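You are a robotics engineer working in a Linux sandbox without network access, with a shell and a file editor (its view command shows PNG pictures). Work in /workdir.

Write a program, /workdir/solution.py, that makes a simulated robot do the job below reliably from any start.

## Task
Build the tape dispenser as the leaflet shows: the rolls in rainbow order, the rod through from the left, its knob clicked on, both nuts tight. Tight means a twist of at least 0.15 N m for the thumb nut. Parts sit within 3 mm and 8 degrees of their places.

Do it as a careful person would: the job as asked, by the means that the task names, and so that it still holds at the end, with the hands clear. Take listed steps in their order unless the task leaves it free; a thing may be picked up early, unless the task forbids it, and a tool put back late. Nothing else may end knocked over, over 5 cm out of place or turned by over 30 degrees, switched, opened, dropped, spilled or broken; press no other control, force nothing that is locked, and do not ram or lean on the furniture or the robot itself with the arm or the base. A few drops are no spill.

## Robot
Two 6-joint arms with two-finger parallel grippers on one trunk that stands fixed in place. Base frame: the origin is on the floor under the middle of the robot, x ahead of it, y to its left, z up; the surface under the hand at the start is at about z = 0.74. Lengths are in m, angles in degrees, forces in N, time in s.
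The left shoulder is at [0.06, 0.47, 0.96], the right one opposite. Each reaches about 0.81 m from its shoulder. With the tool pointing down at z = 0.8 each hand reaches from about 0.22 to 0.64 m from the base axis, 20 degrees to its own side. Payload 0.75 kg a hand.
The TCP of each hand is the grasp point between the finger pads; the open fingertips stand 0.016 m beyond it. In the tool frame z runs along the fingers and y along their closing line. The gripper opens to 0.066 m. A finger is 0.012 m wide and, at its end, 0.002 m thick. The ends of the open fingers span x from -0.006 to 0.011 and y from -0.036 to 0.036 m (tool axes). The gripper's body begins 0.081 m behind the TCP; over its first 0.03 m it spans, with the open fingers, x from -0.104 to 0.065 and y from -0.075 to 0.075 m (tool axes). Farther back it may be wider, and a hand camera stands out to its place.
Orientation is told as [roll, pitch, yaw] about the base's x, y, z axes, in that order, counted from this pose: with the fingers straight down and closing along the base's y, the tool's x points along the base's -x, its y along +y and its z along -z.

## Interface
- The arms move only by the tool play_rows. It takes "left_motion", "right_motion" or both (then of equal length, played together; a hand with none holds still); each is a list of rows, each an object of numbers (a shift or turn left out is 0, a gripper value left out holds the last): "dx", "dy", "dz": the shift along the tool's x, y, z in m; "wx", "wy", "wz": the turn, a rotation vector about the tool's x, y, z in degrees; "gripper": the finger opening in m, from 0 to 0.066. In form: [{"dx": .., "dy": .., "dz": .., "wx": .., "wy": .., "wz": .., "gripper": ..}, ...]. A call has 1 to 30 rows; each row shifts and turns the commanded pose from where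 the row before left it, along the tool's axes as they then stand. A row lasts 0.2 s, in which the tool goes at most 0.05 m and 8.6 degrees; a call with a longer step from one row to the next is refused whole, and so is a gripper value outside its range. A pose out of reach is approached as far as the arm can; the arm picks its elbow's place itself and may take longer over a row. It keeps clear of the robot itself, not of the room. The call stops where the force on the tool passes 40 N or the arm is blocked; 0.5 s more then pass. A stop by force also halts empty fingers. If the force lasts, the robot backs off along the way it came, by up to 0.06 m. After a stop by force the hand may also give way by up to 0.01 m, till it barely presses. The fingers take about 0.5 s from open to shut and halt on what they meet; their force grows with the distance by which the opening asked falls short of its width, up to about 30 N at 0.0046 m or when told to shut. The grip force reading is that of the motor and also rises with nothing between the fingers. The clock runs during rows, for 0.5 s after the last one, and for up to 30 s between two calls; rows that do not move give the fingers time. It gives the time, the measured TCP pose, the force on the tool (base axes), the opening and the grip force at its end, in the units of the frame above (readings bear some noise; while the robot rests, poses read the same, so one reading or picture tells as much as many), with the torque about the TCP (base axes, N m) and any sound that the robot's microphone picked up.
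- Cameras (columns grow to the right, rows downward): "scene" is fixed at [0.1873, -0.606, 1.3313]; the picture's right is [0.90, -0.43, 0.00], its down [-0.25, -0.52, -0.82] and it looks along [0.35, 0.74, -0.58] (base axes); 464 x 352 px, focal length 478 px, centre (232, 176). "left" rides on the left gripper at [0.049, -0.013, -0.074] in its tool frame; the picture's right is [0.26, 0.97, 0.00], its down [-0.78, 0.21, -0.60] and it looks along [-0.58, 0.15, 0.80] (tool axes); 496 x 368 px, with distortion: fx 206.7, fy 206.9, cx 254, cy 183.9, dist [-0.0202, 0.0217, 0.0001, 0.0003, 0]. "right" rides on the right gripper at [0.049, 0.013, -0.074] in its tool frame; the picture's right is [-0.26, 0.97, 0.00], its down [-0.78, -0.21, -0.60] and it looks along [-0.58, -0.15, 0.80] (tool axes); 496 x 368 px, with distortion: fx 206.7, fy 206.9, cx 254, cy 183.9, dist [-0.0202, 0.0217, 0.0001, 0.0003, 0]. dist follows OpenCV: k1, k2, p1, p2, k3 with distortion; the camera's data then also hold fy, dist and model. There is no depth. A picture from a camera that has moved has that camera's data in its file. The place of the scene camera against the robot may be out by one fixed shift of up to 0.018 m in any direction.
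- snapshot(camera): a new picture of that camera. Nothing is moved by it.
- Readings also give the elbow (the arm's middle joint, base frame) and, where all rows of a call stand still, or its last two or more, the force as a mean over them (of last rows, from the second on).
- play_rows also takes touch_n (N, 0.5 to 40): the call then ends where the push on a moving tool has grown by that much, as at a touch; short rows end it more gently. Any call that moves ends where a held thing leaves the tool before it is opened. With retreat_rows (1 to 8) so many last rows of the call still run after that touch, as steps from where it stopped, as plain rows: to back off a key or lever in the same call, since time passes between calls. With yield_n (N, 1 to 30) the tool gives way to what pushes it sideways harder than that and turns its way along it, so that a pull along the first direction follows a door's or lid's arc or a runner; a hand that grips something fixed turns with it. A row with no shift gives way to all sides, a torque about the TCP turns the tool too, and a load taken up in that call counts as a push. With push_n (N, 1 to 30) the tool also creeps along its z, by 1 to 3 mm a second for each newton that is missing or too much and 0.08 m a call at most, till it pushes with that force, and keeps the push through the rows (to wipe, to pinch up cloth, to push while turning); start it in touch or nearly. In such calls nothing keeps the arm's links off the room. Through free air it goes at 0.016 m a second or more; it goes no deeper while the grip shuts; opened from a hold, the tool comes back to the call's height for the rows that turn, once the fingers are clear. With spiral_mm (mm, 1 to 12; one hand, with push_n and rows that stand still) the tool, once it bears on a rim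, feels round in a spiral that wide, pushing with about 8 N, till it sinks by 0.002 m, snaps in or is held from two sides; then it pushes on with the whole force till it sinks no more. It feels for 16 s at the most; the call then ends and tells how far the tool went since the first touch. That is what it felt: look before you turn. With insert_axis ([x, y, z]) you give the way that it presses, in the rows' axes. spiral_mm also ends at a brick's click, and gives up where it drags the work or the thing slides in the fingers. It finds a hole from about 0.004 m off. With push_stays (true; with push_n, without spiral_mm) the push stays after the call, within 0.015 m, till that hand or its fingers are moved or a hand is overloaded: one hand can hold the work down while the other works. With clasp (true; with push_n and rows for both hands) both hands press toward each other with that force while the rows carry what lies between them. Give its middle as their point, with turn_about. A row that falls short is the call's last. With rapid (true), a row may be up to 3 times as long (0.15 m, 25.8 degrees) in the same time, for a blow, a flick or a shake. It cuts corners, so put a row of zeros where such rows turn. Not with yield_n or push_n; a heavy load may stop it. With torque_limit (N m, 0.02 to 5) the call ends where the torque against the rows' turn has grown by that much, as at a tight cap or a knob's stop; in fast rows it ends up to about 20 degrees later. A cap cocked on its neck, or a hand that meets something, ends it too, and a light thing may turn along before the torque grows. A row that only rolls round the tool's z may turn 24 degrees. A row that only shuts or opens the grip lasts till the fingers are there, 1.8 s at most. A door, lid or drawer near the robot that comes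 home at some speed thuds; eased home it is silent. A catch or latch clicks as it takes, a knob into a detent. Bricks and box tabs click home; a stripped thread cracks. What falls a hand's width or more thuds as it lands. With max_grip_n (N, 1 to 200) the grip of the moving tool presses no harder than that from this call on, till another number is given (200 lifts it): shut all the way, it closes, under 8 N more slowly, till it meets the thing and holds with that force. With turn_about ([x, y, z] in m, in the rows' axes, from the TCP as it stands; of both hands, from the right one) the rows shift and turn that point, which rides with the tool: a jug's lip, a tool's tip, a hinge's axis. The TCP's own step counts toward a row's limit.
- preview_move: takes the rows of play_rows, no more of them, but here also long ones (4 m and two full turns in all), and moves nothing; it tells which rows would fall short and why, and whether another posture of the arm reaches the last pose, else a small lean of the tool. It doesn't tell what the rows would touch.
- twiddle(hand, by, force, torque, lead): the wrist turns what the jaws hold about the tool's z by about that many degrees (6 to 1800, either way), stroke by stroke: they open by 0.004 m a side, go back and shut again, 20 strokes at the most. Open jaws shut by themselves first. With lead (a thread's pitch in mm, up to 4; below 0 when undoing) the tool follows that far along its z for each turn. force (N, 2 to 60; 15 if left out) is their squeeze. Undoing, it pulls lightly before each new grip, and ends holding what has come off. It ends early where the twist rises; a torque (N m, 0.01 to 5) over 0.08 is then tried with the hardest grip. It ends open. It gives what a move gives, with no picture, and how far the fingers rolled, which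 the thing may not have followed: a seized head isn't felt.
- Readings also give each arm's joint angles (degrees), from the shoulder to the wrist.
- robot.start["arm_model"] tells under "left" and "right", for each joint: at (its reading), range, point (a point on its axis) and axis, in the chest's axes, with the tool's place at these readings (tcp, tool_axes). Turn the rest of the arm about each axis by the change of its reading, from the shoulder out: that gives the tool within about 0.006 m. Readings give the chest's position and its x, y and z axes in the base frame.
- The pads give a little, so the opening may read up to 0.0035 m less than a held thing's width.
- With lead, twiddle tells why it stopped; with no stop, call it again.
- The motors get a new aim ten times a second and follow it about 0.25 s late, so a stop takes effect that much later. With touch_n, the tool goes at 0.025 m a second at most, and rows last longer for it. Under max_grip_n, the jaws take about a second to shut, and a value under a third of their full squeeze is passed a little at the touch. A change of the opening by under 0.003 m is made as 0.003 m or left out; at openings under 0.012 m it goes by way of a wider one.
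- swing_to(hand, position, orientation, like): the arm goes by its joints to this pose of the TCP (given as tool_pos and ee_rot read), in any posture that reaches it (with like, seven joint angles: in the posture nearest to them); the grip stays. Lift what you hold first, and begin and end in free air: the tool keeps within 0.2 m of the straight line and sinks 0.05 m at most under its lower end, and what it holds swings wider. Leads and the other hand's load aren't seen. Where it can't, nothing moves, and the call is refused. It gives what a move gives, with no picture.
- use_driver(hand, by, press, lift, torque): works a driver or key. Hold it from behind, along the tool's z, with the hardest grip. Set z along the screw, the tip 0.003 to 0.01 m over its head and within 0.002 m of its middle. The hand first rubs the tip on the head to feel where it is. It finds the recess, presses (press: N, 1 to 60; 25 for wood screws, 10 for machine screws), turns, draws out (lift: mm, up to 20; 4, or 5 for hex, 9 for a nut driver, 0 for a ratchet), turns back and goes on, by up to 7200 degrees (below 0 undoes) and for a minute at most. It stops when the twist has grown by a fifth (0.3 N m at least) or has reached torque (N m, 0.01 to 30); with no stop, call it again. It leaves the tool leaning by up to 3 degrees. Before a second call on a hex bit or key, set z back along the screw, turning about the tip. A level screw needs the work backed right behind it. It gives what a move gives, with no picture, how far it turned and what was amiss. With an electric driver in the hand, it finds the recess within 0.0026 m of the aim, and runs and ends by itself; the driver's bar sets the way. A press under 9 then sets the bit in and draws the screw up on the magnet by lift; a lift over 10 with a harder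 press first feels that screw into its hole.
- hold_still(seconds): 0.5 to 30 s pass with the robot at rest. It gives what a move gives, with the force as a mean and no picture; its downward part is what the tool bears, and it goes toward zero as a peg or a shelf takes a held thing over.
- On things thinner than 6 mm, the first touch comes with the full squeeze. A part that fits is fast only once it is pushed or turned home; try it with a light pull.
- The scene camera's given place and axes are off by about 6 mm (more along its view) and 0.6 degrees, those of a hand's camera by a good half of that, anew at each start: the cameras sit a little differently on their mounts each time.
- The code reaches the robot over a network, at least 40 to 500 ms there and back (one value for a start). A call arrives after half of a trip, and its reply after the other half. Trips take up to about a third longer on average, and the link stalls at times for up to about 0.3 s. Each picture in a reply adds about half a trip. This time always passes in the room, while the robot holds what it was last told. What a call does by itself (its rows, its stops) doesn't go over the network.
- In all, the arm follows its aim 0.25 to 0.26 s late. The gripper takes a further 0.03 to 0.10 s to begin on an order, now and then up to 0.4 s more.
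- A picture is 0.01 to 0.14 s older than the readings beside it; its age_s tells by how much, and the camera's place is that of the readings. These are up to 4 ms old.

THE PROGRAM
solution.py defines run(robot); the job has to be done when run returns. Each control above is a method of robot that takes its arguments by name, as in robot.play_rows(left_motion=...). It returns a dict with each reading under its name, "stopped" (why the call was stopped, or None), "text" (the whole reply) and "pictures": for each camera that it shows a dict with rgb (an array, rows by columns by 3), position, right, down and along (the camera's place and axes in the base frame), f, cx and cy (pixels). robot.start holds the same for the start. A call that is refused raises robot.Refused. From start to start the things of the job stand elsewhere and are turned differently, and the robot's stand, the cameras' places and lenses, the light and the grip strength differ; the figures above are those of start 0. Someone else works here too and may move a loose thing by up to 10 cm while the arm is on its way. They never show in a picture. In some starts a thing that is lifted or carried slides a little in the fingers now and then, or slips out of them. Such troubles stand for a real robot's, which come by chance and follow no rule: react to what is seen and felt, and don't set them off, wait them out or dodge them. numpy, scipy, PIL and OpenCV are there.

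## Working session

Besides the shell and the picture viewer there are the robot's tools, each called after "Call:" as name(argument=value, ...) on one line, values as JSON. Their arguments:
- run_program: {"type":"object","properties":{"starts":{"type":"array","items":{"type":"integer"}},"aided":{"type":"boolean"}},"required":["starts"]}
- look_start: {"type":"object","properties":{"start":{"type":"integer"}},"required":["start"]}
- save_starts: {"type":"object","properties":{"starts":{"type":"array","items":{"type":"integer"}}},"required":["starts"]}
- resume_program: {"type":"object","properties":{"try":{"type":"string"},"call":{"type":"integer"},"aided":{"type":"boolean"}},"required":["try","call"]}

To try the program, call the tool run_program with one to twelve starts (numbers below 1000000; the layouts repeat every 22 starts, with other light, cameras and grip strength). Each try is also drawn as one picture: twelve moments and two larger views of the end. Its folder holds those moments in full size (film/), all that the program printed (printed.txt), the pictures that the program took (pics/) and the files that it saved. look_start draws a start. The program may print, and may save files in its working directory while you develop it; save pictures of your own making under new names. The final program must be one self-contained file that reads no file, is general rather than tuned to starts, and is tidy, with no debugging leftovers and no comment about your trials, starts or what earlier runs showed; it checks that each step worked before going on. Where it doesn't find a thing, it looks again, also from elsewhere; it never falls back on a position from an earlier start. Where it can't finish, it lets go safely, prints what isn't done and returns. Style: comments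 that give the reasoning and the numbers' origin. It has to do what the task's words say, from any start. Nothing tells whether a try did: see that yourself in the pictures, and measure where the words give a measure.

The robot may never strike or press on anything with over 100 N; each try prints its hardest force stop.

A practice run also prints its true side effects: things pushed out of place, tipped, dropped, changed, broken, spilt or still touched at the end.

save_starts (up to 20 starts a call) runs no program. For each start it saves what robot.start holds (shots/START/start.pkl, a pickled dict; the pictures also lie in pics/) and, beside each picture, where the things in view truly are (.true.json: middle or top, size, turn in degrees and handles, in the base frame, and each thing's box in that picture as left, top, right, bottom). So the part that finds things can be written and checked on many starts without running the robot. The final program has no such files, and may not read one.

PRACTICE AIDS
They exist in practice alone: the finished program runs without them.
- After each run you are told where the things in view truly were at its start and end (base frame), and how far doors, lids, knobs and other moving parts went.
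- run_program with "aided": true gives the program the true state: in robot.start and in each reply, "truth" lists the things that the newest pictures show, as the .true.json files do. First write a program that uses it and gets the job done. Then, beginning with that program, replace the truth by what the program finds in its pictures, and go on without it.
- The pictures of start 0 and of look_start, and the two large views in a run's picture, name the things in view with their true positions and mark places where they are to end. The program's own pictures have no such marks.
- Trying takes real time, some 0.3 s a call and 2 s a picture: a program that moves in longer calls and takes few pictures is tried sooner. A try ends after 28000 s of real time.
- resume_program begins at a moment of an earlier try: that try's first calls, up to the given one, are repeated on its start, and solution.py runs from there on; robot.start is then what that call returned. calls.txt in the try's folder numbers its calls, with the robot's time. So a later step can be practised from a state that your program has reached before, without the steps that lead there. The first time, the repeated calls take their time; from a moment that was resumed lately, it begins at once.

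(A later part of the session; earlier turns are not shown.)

```bash
cd /workdir && cat src/00_head.py src/10_shapes.py src/15_kinds.py
```

```text
"""Build the paper tape dispenser of the leaflet.

Lengths are in m and angles in degrees, except inside 6-vectors ("twists": a shift, then a
rotation vector in radians). Shapes are drawn in mm. Poses are 4x4 matrices, often stacked.
"""
import itertools
from functools import cached_property

import cv2
import numpy as np
from scipy.linalg import block_diag
from scipy.ndimage import gaussian_filter1d
from scipy.optimize import linear_sum_assignment
from scipy.sparse import csgraph, csr_matrix
from scipy.spatial import ConvexHull, KDTree
from scipy.spatial.transform import Rotation

cv2.setNumThreads(1)

MM = 0.001
DEG = np.pi / 180
TABLE = 0.74
X, Y, Z = np.eye(3)
EYE = np.eye(4)
TOOL_DOWN = np.diag([-1.0, 1.0, -1.0, 1.0])


class Trouble(Exception):
    """A step did not work out; the message says what was seen or felt."""


# ---------------------------------------------------------------------------- poses

def screw(twist):
    """The pose, or stack of poses, that a twist stands for."""
    twist = np.asarray(twist, float)
    pose = np.tile(EYE, twist.shape[:-1] + (1, 1))
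    turned = Rotation.from_rotvec(twist[..., 3:].reshape(-1, 3)).as_matrix()
    pose[..., :3, :3] = turned.reshape(twist.shape[:-1] + (3, 3))
    pose[..., :3, 3] = twist[..., :3]
    return pose


def twist_of(pose):
    return np.r_[pose[:3, 3], Rotation.from_matrix(pose[:3, :3]).as_rotvec()]


def turn(axis, degrees):
    x, y, z = axis
    cross = np.array([(0, -z, y, 0), (z, 0, -x, 0), (-y, x, 0, 0), (0, 0, 0, 0)])
    angle = np.radians(np.asarray(degrees, float))[..., None, None]
    return EYE + np.sin(angle) * cross + (1 - np.cos(angle)) * (cross @ cross)


def shift(offset):
    offset = np.asarray(offset, float)
    pose = np.tile(EYE, offset.shape[:-1] + (1, 1))
    pose[..., :3, 3] = offset
    return pose


def mm(x=0.0, y=0.0, z=0.0):
    return shift(np.stack(np.broadcast_arrays(x, y, z), -1) * MM)


def inv(pose):
    return np.linalg.inv(pose)


def carry(pose, points):
    """Points as a pose, or each of a stack of poses, moves them."""
    return points @ np.swapaxes(pose[..., :3, :3], -1, -2) + pose[..., None, :3, 3]


def norm(vectors):
    return np.linalg.norm(vectors, axis=-1)


def unit(vectors):
    return vectors / np.maximum(norm(vectors), 1e-12)[..., None]


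def dot(a, b):
    return np.einsum("...i,...i->...", a, b)


def angle_between(a, b):
    """The angle of the turn that leads from pose a to pose b."""
    trace = np.einsum("...ij,...ij->...", a[..., :3, :3], b[..., :3, :3])
    return np.degrees(np.arccos(np.clip((trace - 1) / 2, -1, 1)))


def adjoint(pose):
    """Maps a small twist in a pose's own axes to the same motion in the outer frame."""
    out = block_diag(pose[:3, :3], pose[:3, :3])
    out[:3, 3:] = np.cross(pose[:3, 3], pose[:3, :3].T).T
    return out


def spread(millimetres, degrees):
    """Standard deviations of a twist; each argument is one number or three."""
    return np.r_[np.ones(3) * millimetres * MM, np.ones(3) * degrees * DEG]


def combine(*stacks):
    """All products that take one pose from each stack."""
    out = EYE[None]
    for stack in stacks:
        out = (out[:, None] @ np.reshape(stack, (1, -1, 4, 4))).reshape(-1, 4, 4)
    return out


def blend(a, b, shares):
    """Poses on the straight way from pose a to pose b."""
    return a @ screw(np.multiply.outer(shares, twist_of(inv(a) @ b)))
# ---------------------------------------------------------------------------- shapes

class Hull:
    """A convex solid, as planes (for distances and sight lines) and as points on its edges."""

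    def __init__(self, corners, spacing=5.0):
        corners = np.asarray(corners, float) * MM
        hull = ConvexHull(corners)
        self.planes = np.unique(hull.equations.round(6), axis=0).astype(np.float32)
        self.corners = corners[hull.vertices]
        self.centre = (corners.min(0) + corners.max(0)) / 2
        self.radius = norm(corners - self.centre).max()
        points = [self.corners]
        for face, neighbours in enumerate(hull.neighbors):
            for k, other in enumerate(neighbours):
                if other > face and hull.equations[face, :3] @ hull.equations[other, :3] < 0.999:
                    a, b = corners[np.delete(hull.simplices[face], k)]
                    points.append(np.linspace(a, b, int(norm(b - a) / (spacing * MM)) + 2)[1:-1])
        self.points = np.vstack(points).astype(np.float32)

    def distance(self, points):
        """A lower bound of the distance, exact over the faces; below 0 inside."""
        flat = points.reshape(-1, 3).astype(np.float32)
        return (self.planes[:, :3] @ flat.T + self.planes[:, 3:]).max(0).reshape(points.shape[:-1])

    def gap(self, other, between):
        """Distance to another solid in each of a stack of poses, counted from this one; below 0 if they overlap."""
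        return np.minimum(self.distance(carry(between, other.points)).min(1),
                          other.distance(carry(inv(between), self.points)).min(1))

    def parted(self, other, between):
        """A quick lower bound of the gap: how far the other's corners all lie beyond one face."""
        return (carry(between, other.corners) @ self.planes[:, :3].T + self.planes[:, 3]).min(1).max(1)

    def blocks(self, eye, points, grow):
        """Which sight lines from the eye to the points pass through the solid, grown by so much."""
        outside = (self.planes[:, :3] @ eye + self.planes[:, 3] - grow)[:, None]
        rate = self.planes[:, :3] @ (points - eye).T
        crossing = -outside / np.where(rate == 0, 1e-12, rate)
        enter = np.where(rate < 0, crossing, 0).max(0)
        leave = np.where(rate >= 0, crossing, 1).min(0)
        return enter < leave


def block(xs, ys, zs):
    return list(itertools.product(xs, ys, zs))


def rectangle(x, y, width, depth):
    return np.array([(-1, -1), (1, -1), (1, 1), (-1, 1)]) * (width / 2, depth / 2) + (x, y)


def arc(x, y, radius, angles):
    return np.c_[x + radius * np.cos(np.radians(angles)), y + radius * np.sin(np.radians(angles))]


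def circle(radius, x=0.0, y=0.0, sides=20):
    """A polygon whose sides touch the circle, as edges are sampled in the middle of a side."""
    return arc(x, y, radius / np.cos(np.pi / sides), (np.arange(sides) + 0.5) * 360 / sides)


class Shape:
    """Convex solids, and samples of the edges that a camera sees on them.

    An edge sample is a row of: place (3), tangent (3), the normals of the two faces that meet
    there (3 + 3), the radius if it is the outline of a round side (else 0), and 1 if it is the rim
    of a recess, which is darker than the face around it.
    """

    def __init__(self, step=5.0):
        self.hulls = []
        self.edges = np.zeros((0, 14))
        self.step = step

    def line(self, a, b, first, second, frame, radius=0.0, dark=0):
        a, b = np.asarray(a, float), np.asarray(b, float)
        count = max(1, round(norm(b - a) / self.step))
        places = carry(frame, (a + np.outer((np.arange(count) + 0.5) / count, b - a)) * MM)
        rest = np.r_[(np.array([unit(b - a), first, second]) @ frame[:3, :3].T).ravel(), radius * MM, dark]
        self.edges = np.vstack([self.edges, np.c_[places, np.tile(rest, (count, 1))]])

    def solid(self, corners, frame=EYE, spacing=5.0):
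        self.hulls.append(Hull(carry(frame, np.array(corners, float) * MM) / MM, spacing))
        return self

    def rim(self, outline, z, up, frame=EYE, inner=False, dark=0):
        """The edge around a face at height z that looks up (+1) or down (-1), or around a hole in it."""
        for a, b in zip(outline, np.roll(outline, -1, 0)):
            side = up * Z if inner else unit(np.cross(np.r_[b - a, 0], Z))
            self.line(np.r_[a, z], np.r_[b, z], up * Z, side, frame, dark=dark)
        return self

    def prism(self, outline, low, high, frame=EYE):
        self.rim(outline, low, -1, frame).rim(outline, high, 1, frame)
        sides = unit(np.cross(np.c_[np.roll(outline, -1, 0) - outline, np.zeros(len(outline))], Z))
        for corner, before, after in zip(outline, np.roll(sides, 1, 0), sides):
            if before @ after < 0.5:
                self.line(np.r_[corner, low], np.r_[corner, high], before, after, frame)
        return self.solid([(*corner, z) for corner in outline for z in (low, high)], frame)

    def cylinder(self, radius, low, high, frame=EYE, bore=0.0):
        for z, up in ((low, -1), (high, 1)):
            self.rim(circle(radius, sides=int(np.clip(radius * 1.5, 8, 24))), z, up, frame)
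            if bore:
                self.rim(circle(bore, sides=int(np.clip(bore * 1.5, 8, 24))), z, up, frame, inner=True)
            self.line(low * Z, high * Z, 0 * Z, 0 * Z, frame, radius=up * radius)
        return self.solid([(*corner, z) for corner in circle(radius * 0.99, sides=12) for z in (low, high)], frame)

    def inset(self, millimetres):
        """Points of the solids' edges, drawn inward by so much along each axis."""
        return np.vstack([hull.points + np.sign(millimetres) * np.clip(hull.centre - hull.points, *np.multiply((-MM, MM), abs(millimetres)))
                          for hull in self.hulls])

    def facing(self, eye, rows=slice(None)):
        """Places and tangents of the edge samples, and which of them face an eye (or each of a stack)."""
        edges = self.edges[rows]
        tangent, radius = edges[:, 3:6], edges[:, 12:13]
        sight = eye[..., None, :] - edges[:, :3]
        seen = np.maximum(dot(sight, edges[:, 6:9]), dot(sight, edges[:, 9:12])) > 0.1 * norm(sight)
        places = edges[:, :3] + 0 * sight
        rounded = radius[:, 0] != 0
        if rounded.any():
            across = np.cross(tangent[rounded], sight[..., rounded, :])
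            lean = np.clip(radius[rounded] / norm(across)[..., None], -1, 1)
            across = unit(across)
            places[..., rounded, :] += radius[rounded] * (
                np.sqrt(1 - lean ** 2) * across + lean * np.cross(across, tangent[rounded]))
        return places, tangent, seen | rounded


# The kit, measured in pictures. The base's x runs from the leaflet's left to its right and its
# studs are at the front (-y). Plates, rolls, rod and knob all have the rod's axis as their own x.
ALONG_X = turn(unit(X + Y + Z), 120)  # a prism's x, y, z become y, z, x
BASE_TOP, AXIS_Y, AXIS_Z, ROLL_Z = 16.0, 24.0, 33.0, 31.0
SLOTS = [-80.5, -52.0, -26.0, 0.0, 26.0, 52.0, 80.5]
POCKETS = [-65.0, -39.0, -13.0, 13.0, 39.0, 65.0]
STUDS, STUD_Y, COLLAR_TOP, STUD_TOP = [-70.0, 70.0], -42.0, 28.0, 54.0
PLATE_FOOT = -28.0  # from the hole down to a plate's lower edge
RACK_SLOTS = [-93.0, -62.0, -31.0, 0.0, 31.0, 62.0, 93.0]
RACK_POCKETS = [-102.0, -68.0, -34.0, 0.0, 34.0, 68.0, 102.0]
RAINBOW = ["red", "orange", "yellow", "green", "blue", "violet"]


def slotted(shape, places, y):
    for k, x in enumerate(places):
        shape.rim(rectangle(x, y, 9.7 if k in (0, 6) else 4.7, 50.8), BASE_TOP, 1, inner=True, dark=1)
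    return shape


def base_shape():
    shape = slotted(Shape(6).prism(rectangle(0, 0, 190, 120), 0, BASE_TOP), SLOTS, AXIS_Y)
    for x in POCKETS:
        shape.rim(rectangle(x, AXIS_Y, 16.9, 28.1), BASE_TOP, 1, inner=True, dark=1)
    for x in STUDS:
        shape.cylinder(7, BASE_TOP, COLLAR_TOP, mm(x, STUD_Y)).cylinder(2.8, COLLAR_TOP, STUD_TOP, mm(x, STUD_Y))
    return shape


def plate_shape(thickness, height, rounding):
    top = PLATE_FOOT + height - rounding
    outline = np.vstack([[(-25, PLATE_FOOT), (25, PLATE_FOOT)],
                         arc(25 - rounding, top, rounding, np.linspace(0, 90, 6)),
                         arc(rounding - 25, top, rounding, np.linspace(90, 180, 6))])
    shape = Shape(4).prism(outline, -thickness / 2, thickness / 2, ALONG_X)
    for side in (-1, 1):
        shape.rim(circle(6.9, sides=12), side * thickness / 2, side, ALONG_X, inner=True)
    return shape


def roll_rack_shape():
    shape = Shape(6).prism(rectangle(0, 0, 240, 50), 0, 14)
    for x in RACK_POCKETS[1:-1]:  # one end has the knob's pocket, so both are left out
        shape.rim(rectangle(x, 0, 18, 28), 14, 1, inner=True, dark=1)
    return shape


def rest_shape():
    shape = Shape(6).prism(rectangle(0, 0, 200, 75), 0, 4)
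    for x in (-45, 55):
        shape.prism(rectangle(x, 0, 10, 75), 4, 16).solid(block((x - 5, x + 5), (14, 34.5), (16, 21)))
    return shape


def bar_shape():
    shape = Shape(5).prism(rectangle(0, 0, 170, 18), -6, 6)
    for x, side in itertools.product(STUDS, (-1, 1)):
        shape.rim(circle(3.5, x, sides=8), 6 * side, side, inner=True)
    return shape


SHAPES = {
    "base": base_shape(),
    "plate rack": slotted(Shape(6).prism(rectangle(0, 0, 220, 66), 0, BASE_TOP), RACK_SLOTS, 0),
    "roll rack": roll_rack_shape(),
    "rest": rest_shape(),
    "roll": Shape(4).cylinder(20.8, -7.5, 7.5, ALONG_X, bore=15.6),
    "divider": plate_shape(4, 54, 15),
    "end plate": plate_shape(9, 62, 15),
    "rod": Shape(5).cylinder(10.6, -100.6, -81.2, ALONG_X).cylinder(6, -81.2, 98, ALONG_X),
    "knob": Shape(3).cylinder(10.8, -9.7, 9.7, ALONG_X).rim(circle(6.3, sides=12), -9.7, -1, ALONG_X, inner=True),
    "bar": bar_shape(),
    "nut": Shape(3).cylinder(12.1, -2.3, 7.5, bore=2.6).cylinder(7.5, -7.5, -2.3),
}

# The hand in its tool frame, from the robot's description and its own pictures. A finger is drawn
# from its inner tip outward; its inner face leans away by 5 degrees, so flat things are held at the tip.
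FINGERTIP = 16.3
WIDE = 0.066
PAD_X = 2.5  # the middle of the fingertip is this far beside the TCP


def finger_shape(side):
    return (Shape()
            .solid(np.array(block((-2.5, 7.5), (0, 2), [FINGERTIP]) + block((-17, 19), (5.5, 21), [-38])) * (1, side, 1), spacing=3)
            .solid(np.array(block((-17, 20), (5.5, 27), [-38]) + block((-23, 28), (7, 30), (-47, -81))) * (1, side, 1), spacing=10))


def palm_shape(side):
    return (Shape()
            .solid(block((-32, 32), (-75, 75), (-81, -112)), spacing=15)  # the fingers' rail
            .solid(block((30, 66), (-5 * side, 31 * side), (-66, -108)), spacing=15)  # the camera
            .solid(block((-106, -30), (-25, 25), (-81, -155)), spacing=15)  # the bracket opposite
            .solid(block((-34, 34), (-34, 34), (-112, -230)), spacing=25))


FINGERS = {side: finger_shape(side) for side in (-1, 1)}
FOREARM = Shape().solid(block((-35, 35), (-45, 45), (-310, 20)), spacing=30)
# ---------------------------------------------------------------------------- how things lie and are held

CARRIERS = ["base", "plate rack", "roll rack", "rest"]
LONG = CARRIERS + ["rod", "bar"]
PLATES = ["divider", "end plate"]
KIT = CARRIERS + 2 * ["end plate"] + 5 * ["divider"] + 6 * ["roll"] + ["knob", "rod", "bar", "nut", "nut"]

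FLIPS = turn(Z, (0, 180))
SPINS = np.arange(0, 360, 10)
PINCH = FLIPS @ TOOL_DOWN @ mm(-PAD_X, 0, -FINGERTIP)  # from above, fingertips at the origin, closing along y
ON_END = turn(Y, (90, -90))

# Turns that leave a thing as it was.
SYMMETRY = {"base": EYE, "plate rack": FLIPS, "roll rack": FLIPS, "rest": EYE,
            "roll": combine(FLIPS, turn(X, SPINS)), "divider": FLIPS, "end plate": FLIPS,
            "rod": turn(X, SPINS), "knob": turn(X, SPINS), "bar": combine(FLIPS, turn(X, (0, 180))), "nut": turn(Z, SPINS)}

# The ways in which a thing can rest on a level surface through the origin.
RESTS = {"base": [EYE], "plate rack": [EYE], "roll rack": [EYE], "rest": [EYE],
         "roll": [mm(z=7.5) @ ON_END[0], mm(z=21)],
         "divider": [mm(z=2) @ ON_END[0], mm(z=-PLATE_FOOT), mm(z=25) @ turn(X, 90)],
         "end plate": [mm(z=4.5) @ ON_END[0], mm(z=-PLATE_FOOT), mm(z=25) @ turn(X, 90)],
         "rod": [mm(z=8.8) @ turn(Y, 1.6)],
         "knob": [*(mm(z=10) @ ON_END), mm(z=11)],
         "bar": [mm(z=6), mm(z=9) @ turn(X, 90)],
         "nut": [mm(z=7.5), mm(z=12.3) @ ON_END[0], mm(z=7.5) @ turn(X, 180)]}

# How far a thing is expected to move between two looks.
ON_TABLE = np.diag(spread((4, 4, 0.02), (0.01, 0.01, 3)))
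ANYHOW = np.diag(spread(3, 6))
IN_HAND = np.diag(spread((1.5, 0.3, 1.5), (2, 3, 1)))  # about the fingertips, in the tool's axes
TIPS = mm(PAD_X, 0, FINGERTIP - 3)


def play_of(thing):
    if isinstance(thing.parent, Arm):
        return adjoint(inv(thing.local) @ TIPS) @ IN_HAND
    return ON_TABLE if thing.kind in CARRIERS else ANYHOW / 2


# Where each kind of part can sit on the base or a rack.
SEATS = {("divider", "base"): mm(SLOTS[1:-1], AXIS_Y, AXIS_Z), ("divider", "plate rack"): mm(RACK_SLOTS[1:-1], 0, AXIS_Z),
         ("end plate", "base"): mm(SLOTS[::6], AXIS_Y, AXIS_Z), ("end plate", "plate rack"): mm(RACK_SLOTS[::6], 0, AXIS_Z),
         ("roll", "base"): mm(POCKETS, AXIS_Y, ROLL_Z), ("roll", "roll rack"): mm(RACK_POCKETS, 0, 28.8),
         ("rod", "base"): mm([-4], AXIS_Y, AXIS_Z), ("rod", "rest"): mm(0, 24.5, 22) @ FLIPS,
         ("knob", "base"): mm([95], AXIS_Y, AXIS_Z), ("knob", "roll rack"): FLIPS @ mm(102, 0, 21),
         ("bar", "base"): mm([0], STUD_Y, 34), ("bar", "rest"): mm([0], -22, 22),
         ("nut", "base"): mm(STUDS, STUD_Y, 47.5)}


class Seat:
    """A place for a thing: on a carrier (the base or a rack), or on the table if that is None."""

    def __init__(self, carrier, local):
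        self.carrier, self.local = carrier, local

    @property
    def pose(self):
        return self.carrier.pose @ self.local if self.carrier else self.local

    def has(self, thing, millimetres=2.5, degrees=6.5):
        """Whether a thing sits here; the task allows 3 mm and 8 degrees."""
        return bool(norm(thing.pose[:3, 3] - self.pose[:3, 3]) < millimetres * MM
                    and skew(thing.kind, thing.pose, self.pose) < degrees)


def skew(kind, a, b):
    """The angle between two poses of a thing, its symmetry aside."""
    if kind in ("roll", "rod", "knob", "nut"):
        cosine = (inv(a) @ b).diagonal()[2 if kind == "nut" else 0]
        return np.degrees(np.arccos(np.clip(abs(cosine) if kind == "roll" else cosine, -1, 1)))
    return angle_between(combine(a, SYMMETRY[kind]), b).min()


def free_seats(world, kind):
    seats = [Seat(carrier, local) for carrier in world.things for local in SEATS.get((kind, carrier.kind), ())]
    return [seat for seat in seats if not any(seat.has(other, 8, 181) for other in world.all(kind, "knob"))]


class Grasps:
    """Ways to hold one kind of thing: tool poses in its axes, its width there, and the cost of fitting it so held."""

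    def __init__(self):
        self.poses, self.widths, self.costs = np.zeros((0, 4, 4)), np.zeros(0), np.zeros(0)

    def add(self, frame, leans, beyond, width, cost=0.0):
        """Close along a frame's y, the hand leaning toward its x, with the fingertips some mm beyond its origin."""
        poses = combine(frame, turn(Y, leans), mm(z=-beyond), PINCH)
        self.poses = np.r_[self.poses, poses]
        self.widths = np.r_[self.widths, np.full(len(poses), width * MM)]
        self.costs = np.r_[self.costs, np.full(len(poses), cost)]
        return self


FACES = turn(Z, 90)
LEANS = np.arange(-50, 51, 10)
UNABLE = 1000.0  # the cost of what cannot be done
# A leaning fingertip meets a round side 2 mm past its widest, so it must reach at least that far.
# The rod's head and the knob end next to an end plate, so there the hand has to lean outward.
GRASPS = {
    "base": Grasps().add(mm((-13, 13), AXIS_Y - 4, BASE_TOP) @ FACES, (-20, 0, 20), 4.5, 35),
    "roll": Grasps().add(mm(z=11) @ FACES, 0, 0, 15).add(EYE, (0, 20, 35, 45, 55, 70, 90), 3.5, 42, 0.3),
    "divider": Grasps().add(mm(z=17) @ FACES, LEANS, 0, 4).add(EYE, (-90, -50, -40, 40, 50, 90), 0, 50, 4),
    "end plate": Grasps().add(mm(z=20) @ FACES, LEANS, 0, 9).add(EYE, (-90, -50, -40, 40, 50, 90), 1, 50, 4),
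    "rod": Grasps().add(mm(-93), LEANS[:5], 4, 22).add(mm((-65, -15, 30)), LEANS, 4, 12, UNABLE),
    "knob": Grasps().add(mm(2), (15, 30, 45, 55), 3.5, 22).add(EYE, (-90, -70, -45, -20, 0, 70, 90), 3.5, 22, UNABLE),
    "bar": Grasps().add(turn(X, (0, 180)), LEANS, 2.5, 18),
    "nut": Grasps().add(mm(z=2.5), np.arange(0, 181, 15), 3, 24),
}
```

```bash
cd /workdir && cat src/20_arm.py src/30_vision.py
```

```text
# ---------------------------------------------------------------------------- kinematics

# Link lengths and the upper arm's crank, as robot.start["arm_model"] gives them.
UPPER_ARM, CRANK, LOWER_ARM, HAND = 0.30585, 11.227, 0.3, 0.1998


class Arm:
    """One arm: its kinematics, its latest readings, and how the real arm differs from them.

    The readings are off by a fixed amount in each joint (offsets) and in the arm's footing (root),
    and the camera sits a little off its mount. All three are estimated from the pictures.
    "Read" poses are in the robot's own terms; all others are where things really are.
    """

    def __init__(self, name, start):
        model = start["arm_model"][name]
        self.name = name
        self.side = -1 if name == "left" else 1
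        self.shoulder = np.add(model["point"][1], start["chest position"])
        self.palm = palm_shape(self.side)
        self.offsets, self.root = np.zeros(6), EYE
        self.update(start)
        self.read_mount = inv(self.read_pose) @ camera_pose(start["pictures"][name])
        self.mount = self.read_mount
        self.command = self.read_pose
        self.trim = np.zeros(6)

    def update(self, reply):
        self.read_pose = shift(reply[self.name + "_tool_pos"])
        turned = Rotation.from_euler("xyz", reply[self.name + "_ee_rot"], degrees=True)
        self.read_pose[:3, :3] = turned.as_matrix() @ TOOL_DOWN[:3, :3]
        self.joints = self.inverse(self.read_pose)
        self.width = reply[self.name + "_width"]
        self.force = np.array(reply[self.name + "_force"])

    def links(self, joints):
        """Read poses of the wrist's centre (z along the forearm) and of the tool."""
        q = np.moveaxis(joints, -1, 0)
        wrist = (shift(self.shoulder) @ turn(Z, self.side * q[0]) @ turn(Y, q[1] + CRANK) @ shift(UPPER_ARM * Z)
                 @ turn(Y, q[2] - CRANK) @ shift(LOWER_ARM * Z) @ turn(Z, self.side * q[3]))
        return wrist, wrist @ turn(Y, q[4]) @ turn(Z, self.side * q[5]) @ shift(HAND * Z)

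    def forward(self, joints):
        return self.links(joints)[1]

    def reach(self, wrists):
        """The first three joints for read places of the wrist, elbow up. Out of reach, the arm is straight."""
        wrists = wrists - self.shoulder
        cosine = (dot(wrists, wrists) - UPPER_ARM ** 2 - LOWER_ARM ** 2) / (2 * UPPER_ARM * LOWER_ARM)
        bend = np.arccos(np.clip(cosine, -1, 1))
        lean = (np.arctan2(norm(wrists[..., :2]), wrists[..., 2])
                - np.arctan2(LOWER_ARM * np.sin(bend), UPPER_ARM + LOWER_ARM * np.cos(bend)))
        swing = np.arctan2(wrists[..., 1], wrists[..., 0])
        return self.side * np.degrees(swing), np.degrees(lean) - CRANK, np.degrees(bend) + CRANK

    def inverse(self, read_pose):
        """Joints for a read pose of the tool, with the wrist bent forward."""
        waist, shoulder, elbow = self.reach(read_pose[..., :3, 3] - HAND * read_pose[..., :3, 2])
        rest = turn(Y, -shoulder - elbow) @ turn(Z, -self.side * waist) @ read_pose
        return np.stack([waist, shoulder, elbow,
                         self.side * np.degrees(np.arctan2(rest[..., 1, 2], rest[..., 0, 2])),
                         np.degrees(np.arccos(np.clip(rest[..., 2, 2], -1, 1))),
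                         self.side * np.degrees(np.arctan2(rest[..., 2, 1], -rest[..., 2, 0]))], -1)

    def sag(self, joints):
        """How far the commands must lead the joints to bear the arm's weight; trim is what moves have added."""
        stretch = np.clip(90 - joints[2], 0, 60) / 40
        return self.trim + np.array([0, -0.45, 0.05, -0.2, -0.1, 0.15]) + stretch * np.array([0, -0.3, 0.25, 0, -0.15, 0])

    def pose_at(self, joints):
        return self.root @ self.forward(joints + self.offsets)

    def joints_for(self, pose):
        return self.inverse(inv(self.root) @ pose) - self.offsets

    @property
    def pose(self):
        return self.pose_at(self.joints)

    def solids(self, joints, width):
        """(shape, pose) of the fingers, the hand's body and the forearm."""
        wrist, tool = (self.root @ link for link in self.links(joints + self.offsets))
        fingers = [(FINGERS[side], tool @ mm(y=side * width / 2 / MM)) for side in (-1, 1)]
        return fingers + [(self.palm, tool), (FOREARM, wrist)]


def camera_pose(picture):
    pose = shift(picture["position"])
    axes = np.array([picture["right"], picture["down"], picture["along"]]).T
    pose[:3, :3] = Rotation.from_matrix(axes).as_matrix()
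    return pose
# ---------------------------------------------------------------------------- pictures

EDGE_BINS = 8  # directions told apart when edges are looked up


class Picture:
    """A picture from a hand's camera, with the arms' readings at its time."""

    def __init__(self, data, arm, arms):
        self.rgb, self.arm = data["rgb"], arm
        self.focal = np.array([data["f"], data["fy"]])
        self.centre = np.array([data["cx"], data["cy"]]) - 0.5
        self.lens = np.array(data["dist"], float)
        self.size = np.array(self.rgb.shape[1::-1])
        self.joints = {each: each.joints for each in arms}
        self.widths = {each: each.width for each in arms}
        self.joints[arm] = arm.inverse(camera_pose(data) @ inv(arm.read_mount))
        self.aim(EYE)

    def aim(self, jitter):
        """Place the camera by the latest estimate of the arm's errors, and a small error of this picture alone."""
        self.jitter = jitter
        self.pose = self.arm.pose_at(self.joints[self.arm]) @ self.arm.mount @ jitter

    def pixels(self, local):
        """Pixels of points given in the camera's own axes; what lies behind it lands far outside."""
        flat = local[..., :2] / np.maximum(local[..., 2:], 1e-6)
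        x, y = flat[..., 0], flat[..., 1]
        r2 = np.minimum(x * x + y * y, 4.0)
        k1, k2, p1, p2, k3 = self.lens
        gain = 1 + r2 * (k1 + r2 * (k2 + r2 * k3)) + 2 * np.clip(p1 * y + p2 * x, -0.1, 0.1)
        return np.stack([x * gain + p2 * r2, y * gain + p1 * r2], -1) * self.focal + self.centre

    def project(self, points):
        return self.pixels((points - self.pose[:3, 3]) @ self.pose[:3, :3])

    def rays(self, pixels):
        """Unit sight lines in the camera's own axes."""
        scaled = ((np.asarray(pixels, float) - self.centre) / self.focal).reshape(-1, 1, 2)
        flat = cv2.undistortPoints(scaled, np.eye(3), self.lens)[:, 0]
        return unit(np.c_[flat, np.ones(len(flat))])

    def inside(self, pixels, margin=3):
        return ((pixels > margin) & (pixels < self.size - 1 - margin)).all(-1)

    def cover(self, solids, grow):
        """Mask of what the given (shape, pose) pairs cover, grown by some pixels."""
        mask = np.zeros(self.rgb.shape[:2], np.uint8)
        for shape, pose in solids:
            for hull in shape.hulls:
                local = carry(inv(self.pose) @ pose, hull.points)
                local = local[local[:, 2] > 0.004]
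                if len(local) > 2:
                    outline = cv2.convexHull(np.clip(self.pixels(local), -4000, 4000).round().astype(np.int32))
                    cv2.fillConvexPoly(mask, outline, 1)
        return cv2.dilate(mask, np.ones((2 * grow + 1,) * 2, np.uint8)) > 0

    def robot_solids(self):
        """What of the robot can stand in this picture; a hand's camera sees only its fingers."""
        return [solid for arm, joints in self.joints.items()
                for solid in arm.solids(joints, self.widths[arm])[:2 if arm is self.arm else 4]]

    @cached_property
    def hidden(self):
        """Mask of the robot and of the picture's border, where nothing is known."""
        mask = self.cover(self.robot_solids(), 4)
        mask[[0, -1]] = mask[:, [0, -1]] = True
        return mask

    @cached_property
    def glare(self):
        return cv2.erode(self.rgb[..., 1], np.ones((3, 3))) > 242

    def index(self, pixels):
        """Rows and columns of the nearest pixels; what lies outside gets the border."""
        nearest = np.clip(pixels + 0.5, 0, self.size - 1).astype(np.int32)
        return nearest[..., 1], nearest[..., 0]

    def tints(self):
        """Colours as complex numbers: the angle is the hue, the size is the saturation."""
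        rgb = cv2.GaussianBlur(self.rgb, (0, 0), 0.8).astype(np.float32)
        return rgb @ np.exp(2j * np.pi / 3 * np.arange(3)).astype(np.complex64) / (rgb.mean(2) + 5)

    @cached_property
    def features(self):
        """Brightness and two colour differences, scaled so that a faint edge is about 1 a pixel.

        Colour counts more than brightness, as shadows and highlights hardly change it.
        """
        rgb = self.rgb.astype(np.float32)
        red, green, blue = cv2.split(rgb / (rgb.mean(2, keepdims=True) + 25))
        bright = rgb.mean(2) / (np.percentile(rgb[::8, ::8], 75) + 20)
        colours = cv2.GaussianBlur(cv2.merge([red - blue, 1.3 * green - 0.65 * (red + blue)]), (0, 0), 0.6)
        return np.dstack([bright, colours]).astype(np.float32) * 28

    @cached_property
    def edge_distance(self):
        """For each edge direction, every pixel's distance (in quarter pixels) to such an edge; 255 if hidden."""
        smooth = cv2.GaussianBlur(self.features, (0, 0), 0.6)
        dx, dy = (cv2.Scharr(smooth, cv2.CV_32F, *order) / 32 for order in ((1, 0), (0, 1)))
        along, across = dot(dx, dx) - dot(dy, dy), 2 * dot(dx, dy)
        strength, angle = np.hypot(along, across) ** 0.5, np.arctan2(across, along) / 2
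        edges = cv2.Canny(*((100 * strength * part(angle)).astype(np.int16) for part in (np.cos, np.sin)),
                          60, 110, L2gradient=True) > 0
        maps = []
        for k in range(EDGE_BINS):
            like = edges & ~self.hidden & (np.cos(2 * (angle - k * np.pi / EDGE_BINS)) > 0.72)
            distance = cv2.distanceTransform((~like).astype(np.uint8), cv2.DIST_L2, 3)
            maps.append(np.where(self.hidden, 255, np.minimum(distance, 63) * 4).astype(np.uint8))
        return np.array(maps)


def sample(image, pixels):
    """Values of an image at a two-dimensional array of pixels."""
    return cv2.remap(image, pixels.astype(np.float32), None, cv2.INTER_LINEAR, borderMode=cv2.BORDER_REPLICATE)


def edges_across(features, pixels, normals, dark, reach):
    """Offsets (in pixels, along each normal) and strengths of the three clearest edges within reach."""
    steps = np.arange(-reach - 1.5, reach + 1.6, 0.5)
    line = pixels[:, None] + steps[:, None] * normals[:, None]
    sideways = (normals[:, ::-1] * (1, -1))[:, None]
    profile = sum(sample(features, line + k * sideways) for k in (-1.2, 0, 1.2)) / 3
    slope = (profile[:, 3:] - profile[:, :-3]) / 1.5
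    strength = np.where(dark[:, None] & (slope[..., 0] < 0), 0, norm(slope))
    before, here, after = strength[:, :-2], strength[:, 1:-1], strength[:, 2:]
    peak = np.where((here > before) & (here >= after) & (here > 0.6), here, 0)
    offset = steps[2:-3] + 0.25 + 0.25 * (before - after) / np.minimum(before - 2 * here + after, -1e-6)
    best = np.argsort(-peak, 1)[:, :3]
    peak, offset = np.take_along_axis(peak, best, 1), np.take_along_axis(offset, best, 1)
    return np.where(peak > 0.2 * peak[:, :1], offset, 99.0), peak


class Thing:
    """A rigid thing. Its pose is kept relative to what carries it: a thing, an arm, or the room."""

    def __init__(self, kind, first_column):
        self.kind = self.name = kind
        self.shape = SHAPES[kind]
        self.local, self.parent = EYE, None
        self.columns = slice(first_column, first_column + 6)

    def pose_in(self, picture=None):
        if isinstance(self.parent, Arm):
            return self.parent.pose_at(picture.joints[self.parent] if picture else self.parent.joints) @ self.local
        return self.parent.pose_in(picture) @ self.local if self.parent else self.local

    pose = property(pose_in)


class World:
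    """The arms' errors and the poses of all things, as one Gaussian estimate that pictures refine."""

    def __init__(self, start):
        self.arms = [Arm(name, start) for name in ("left", "right")]
        self.kit = [Thing(kind, 36 + 6 * k) for k, kind in enumerate(KIT)]
        self.things = []  # those whose place is known
        self.random = np.random.default_rng(0)
        self.mat = {}  # its colour in each camera
        # 18 numbers for each arm, as large as the robot's description says: joint offsets, camera mount, footing.
        arm = np.r_[np.array([0.6, 0.6, 0.6, 2, 2, 3]) * DEG, spread(3, 0.35), spread(4, 0.3)]
        self.covariance = np.diag(np.r_[arm, arm, np.ones(6 * len(KIT))] ** 2)

    def save(self):
        return ([(arm.offsets, arm.mount, arm.root) for arm in self.arms], self.covariance.copy(),
                [(thing, thing.local, thing.parent) for thing in self.things])

    def restore(self, saved, pictures=()):
        errors, covariance, things = saved
        self.covariance, self.things = covariance.copy(), [each[0] for each in things]
        for arm, each in zip(self.arms, errors):
            arm.offsets, arm.mount, arm.root = each
        for thing, local, parent in things:
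            thing.local, thing.parent = local, parent
        for picture in pictures:
            picture.aim(EYE)

    def set(self, thing, pose, doubt, parent=None):
        """Put a thing into the estimate, and forget where it was."""
        if thing not in self.things:
            self.things.append(thing)
        thing.local, thing.parent = (inv(parent.pose) @ pose if parent else pose), parent
        self.covariance[thing.columns] = self.covariance[:, thing.columns] = 0
        self.loosen(thing, doubt)

    def loosen(self, thing, doubt):
        """Allow for a thing having moved; the doubt's columns are the twists that are to be expected."""
        self.covariance[thing.columns, thing.columns] += doubt @ doubt.T

    def forget(self, thing):
        self.things = [other for other in self.things if thing not in (other, other.parent)]

    def all(self, *kinds):
        return [thing for thing in self.things if thing.kind in kinds]

    def step(self, change, pictures):
        """Apply a small change of all numbers; each picture's own jitter follows the lasting ones."""
        for arm, part in zip(self.arms, change[:36].reshape(2, 3, 6)):
            arm.offsets = arm.offsets + part[0] / DEG
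            arm.mount = arm.mount @ screw(part[1])
            arm.root = arm.root @ shift(arm.shoulder) @ screw(part[2]) @ shift(-arm.shoulder)
        for thing in self.things:
            thing.local = thing.local @ screw(change[thing.columns])
        for picture, part in zip(pictures, change[len(self.covariance):].reshape(-1, 6)):
            picture.aim(picture.jitter @ screw(part))

    def tool_rates(self, arm, joints, size):
        """How a hand moves in the room with each number of the estimate."""
        rates, first = np.zeros((6, size)), 18 * self.arms.index(arm)
        moved = arm.pose_at(joints + 0.01 * np.eye(6)) @ inv(arm.pose_at(joints))
        rates[:, first:first + 6] = np.c_[moved[:, :3, 3], moved[:, (2, 0, 1), (1, 2, 0)]].T / (0.01 * DEG)
        rates[:, first + 12:first + 18] = adjoint(arm.root @ shift(arm.shoulder))
        return rates

    def camera_rates(self, picture, size):
        rates, first = self.tool_rates(picture.arm, picture.joints[picture.arm], size), 18 * self.arms.index(picture.arm) + 6
        rates[:, first:first + 6] = adjoint(picture.pose)
        return rates

    def thing_rates(self, thing, picture, size):
        if thing is None:
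            return np.zeros((6, size))
        if isinstance(thing, Arm):
            return self.tool_rates(thing, picture.joints[thing], size)
        rates = self.thing_rates(thing.parent, picture, size)
        rates[:, thing.columns] = adjoint(thing.pose_in(picture))
        return rates

    def tie(self, pictures):
        """Find the arms' and cameras' errors roughly, from any spots that two pictures share.

        The two sight lines to one spot have to meet. This needs no knowledge of the things, and
        brings all pictures close enough together for edges to be matched.
        """
        sift, spots = cv2.SIFT_create(500, contrastThreshold=0.02), []
        for picture in pictures:
            clear = ~picture.cover(picture.robot_solids(), 8)
            keys, looks = sift.detectAndCompute(cv2.cvtColor(picture.rgb, cv2.COLOR_RGB2GRAY), clear.astype(np.uint8))
            spots.append((picture.rays([key.pt for key in keys]), np.sqrt(looks)) if len(keys) > 5 else None)
        which, rays = [], []
        for i, j in itertools.combinations([k for k, found in enumerate(spots) if found], 2):
            for best, second in cv2.BFMatcher().knnMatch(spots[i][1], spots[j][1], 2):
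                if best.distance < 0.72 * second.distance:
                    which.append((i, j))
                    rays.append((spots[i][0][best.queryIdx], spots[j][0][best.trainIdx]))
        which, rays = np.array(which), np.array(rays)
        size = len(self.covariance)
        prior, total = inv(self.covariance), np.zeros(size)
        for tolerance in np.geomspace(0.06, 0.003, 14):  # radians; 0.005 is a pixel
            poses = np.array([picture.pose for picture in pictures])[which]
            eyes, sights = poses[..., :3, 3], dot(poses[..., :3, :3], rays[:, :, None])
            normal, apart = np.cross(sights[:, 0], sights[:, 1]), eyes[:, 1] - eyes[:, 0]
            depths = dot(np.cross(apart[:, None], sights[:, ::-1]), normal[:, None]) / (dot(normal, normal)[:, None] + 1e-12)
            spot = (eyes + depths[..., None] * sights).mean(1)
            across = unit(normal) / np.maximum(norm(depths), 0.05)[:, None]
            miss = dot(apart, across)
            weight = ((depths.min(1) > 0.06) & (depths.max(1) < 2) & (spot[:, 2] > TABLE - 0.01 - 2 * tolerance)
                      & (norm(normal) > 0.1)) / (1 + (miss / tolerance) ** 2) ** 2 / max(tolerance, 0.008) ** 2
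            rates = np.array([self.camera_rates(picture, size) for picture in pictures])
            lever = np.c_[across, np.cross(spot, across)]
            slope = np.einsum("ni,nij->nj", lever, rates[which[:, 1]] - rates[which[:, 0]])
            change = -np.linalg.solve(prior + (slope.T * weight) @ slope, prior @ total + slope.T @ (weight * miss))
            total += change
            self.step(np.r_[change, np.zeros(6 * len(pictures))], pictures)

    def visible(self, picture, things):
        """For each thing: the rows of its edge samples that the picture should show, with places and tangents."""
        eye, found = picture.pose[:3, 3], []
        for thing in things:
            pose = thing.pose_in(picture)
            places, tangents, seen = thing.shape.facing((inv(pose) @ picture.pose)[:3, 3])
            places, tangents = carry(pose, places), tangents @ pose[:3, :3].T
            pixels = picture.project(places)
            seen &= picture.inside(pixels) & ~picture.glare[picture.index(pixels)]
            seen &= np.abs(dot(tangents, unit(places - eye))) < 0.95
            found.append((np.flatnonzero(seen), places[seen], tangents[seen]))
        places = np.vstack([each[1] for each in found])
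        sights, hidden = unit(places - eye), np.zeros(len(places), bool)
        # Things are shrunk so that they do not hide their own edges; the robot's rough outline is grown.
        solids = [(thing.shape, thing.pose_in(picture), -0.8 * MM) for thing in self.things]
        for shape, pose, grow in solids + [(*solid, 1.0 * MM) for solid in picture.robot_solids()]:
            back = inv(pose)
            for hull in shape.hulls:
                towards = pose[:3, :3] @ hull.centre + pose[:3, 3] - eye
                near = np.flatnonzero(~hidden & (towards @ towards - (sights @ towards) ** 2 < hull.radius ** 2))
                if len(near):
                    hidden[near] = hull.blocks((back @ picture.pose)[:3, 3], carry(back, places[near]), grow)
        parts = np.split(~hidden, np.cumsum([len(each[0]) for each in found])[:-1])
        return [tuple(column[keep] for column in each) for each, keep in zip(found, parts)]

    def match(self, picture, things, reach):
        """For each thing in view: its edge samples (own axes), their pixels and normals, and edges near them."""
        out = []
        for thing, (rows, places, tangents) in zip(things, self.visible(picture, things)):
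            if len(rows) >= 4:
                pixels = picture.project(places)
                along = unit(picture.project(places + 0.1 * MM * tangents) - pixels)
                normals = along[:, ::-1] * (-1, 1)
                offsets, strengths = edges_across(picture.features, pixels, normals, thing.shape.edges[rows, 13] > 0, reach)
                out.append((thing, carry(inv(thing.pose_in(picture)), places), pixels, normals, offsets, strengths))
        return out

    def adjust(self, pictures, things, reach=5.0):
        """Pull the estimate onto the things' edges in the pictures, which lie within reach (pixels).

        Returns for each thing the share of its visible edge samples that found an edge, and their number.
        """
        lasting = len(self.covariance)
        size = lasting + 6 * len(pictures)
        # Readings are steady to 0.1 mm, and the arm gives a little as friction loads it.
        prior = block_diag(inv(self.covariance), np.diag(np.tile(spread(0.15, 0.05), len(pictures)) ** -2.0))
        total, support = np.zeros(size), {}
        for picture in pictures:
            picture.aim(EYE)
        for window, tolerances in ((reach, np.geomspace(reach * 0.7, 1.2, 4)), (2.5, (1.2, 0.9, 0.8))):
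            matches = []
            for k, picture in enumerate(pictures):
                camera = self.camera_rates(picture, size)
                camera[:, lasting + 6 * k:lasting + 6 * k + 6] = adjoint(picture.pose)
                matches += [(picture, self.thing_rates(found[0], picture, size) - camera, *found)
                            for found in self.match(picture, things, window)]
            for tolerance in tolerances:
                information, pull = prior.copy(), prior @ total
                support = {thing: np.zeros(2) for thing in things}
                for picture, rates, thing, local, pixels, normals, offsets, strengths in matches:
                    places = carry(thing.pose_in(picture), local)
                    moved = dot(picture.project(places + 0.01 * MM * np.eye(4, 3)[:, None]) - pixels, normals)
                    gradient = (moved[:3] - moved[3]).T / (0.01 * MM)
                    misses = moved[3][:, None] - offsets
                    weights = strengths / (strengths + 1.5) / (1 + (misses / tolerance) ** 2) ** 2
                    miss = np.take_along_axis(misses, weights.argmax(1)[:, None], 1)[:, 0]
                    # Neighbouring samples err alike, so each counts as if it were off by 1.3 pixels.
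                    weight = weights.max(1) / max(1.3, tolerance) ** 2
                    lever = np.c_[gradient, np.cross(places, gradient)]
                    used = np.flatnonzero(rates.any(0))
                    slope = lever @ rates[:, used]
                    information[np.ix_(used, used)] += (slope.T * weight) @ slope
                    pull[used] += slope.T @ (weight * miss)
                    support[thing] += (np.abs(miss) < 1).sum(), len(miss)
                change = -np.linalg.solve(information, pull)
                total += change
                self.step(change, pictures)
        covariance = inv(information)[:lasting, :lasting]
        self.covariance = (covariance + covariance.T) / 2
        return {thing: (hits / max(count, 1), int(count)) for thing, (hits, count) in support.items()}
```

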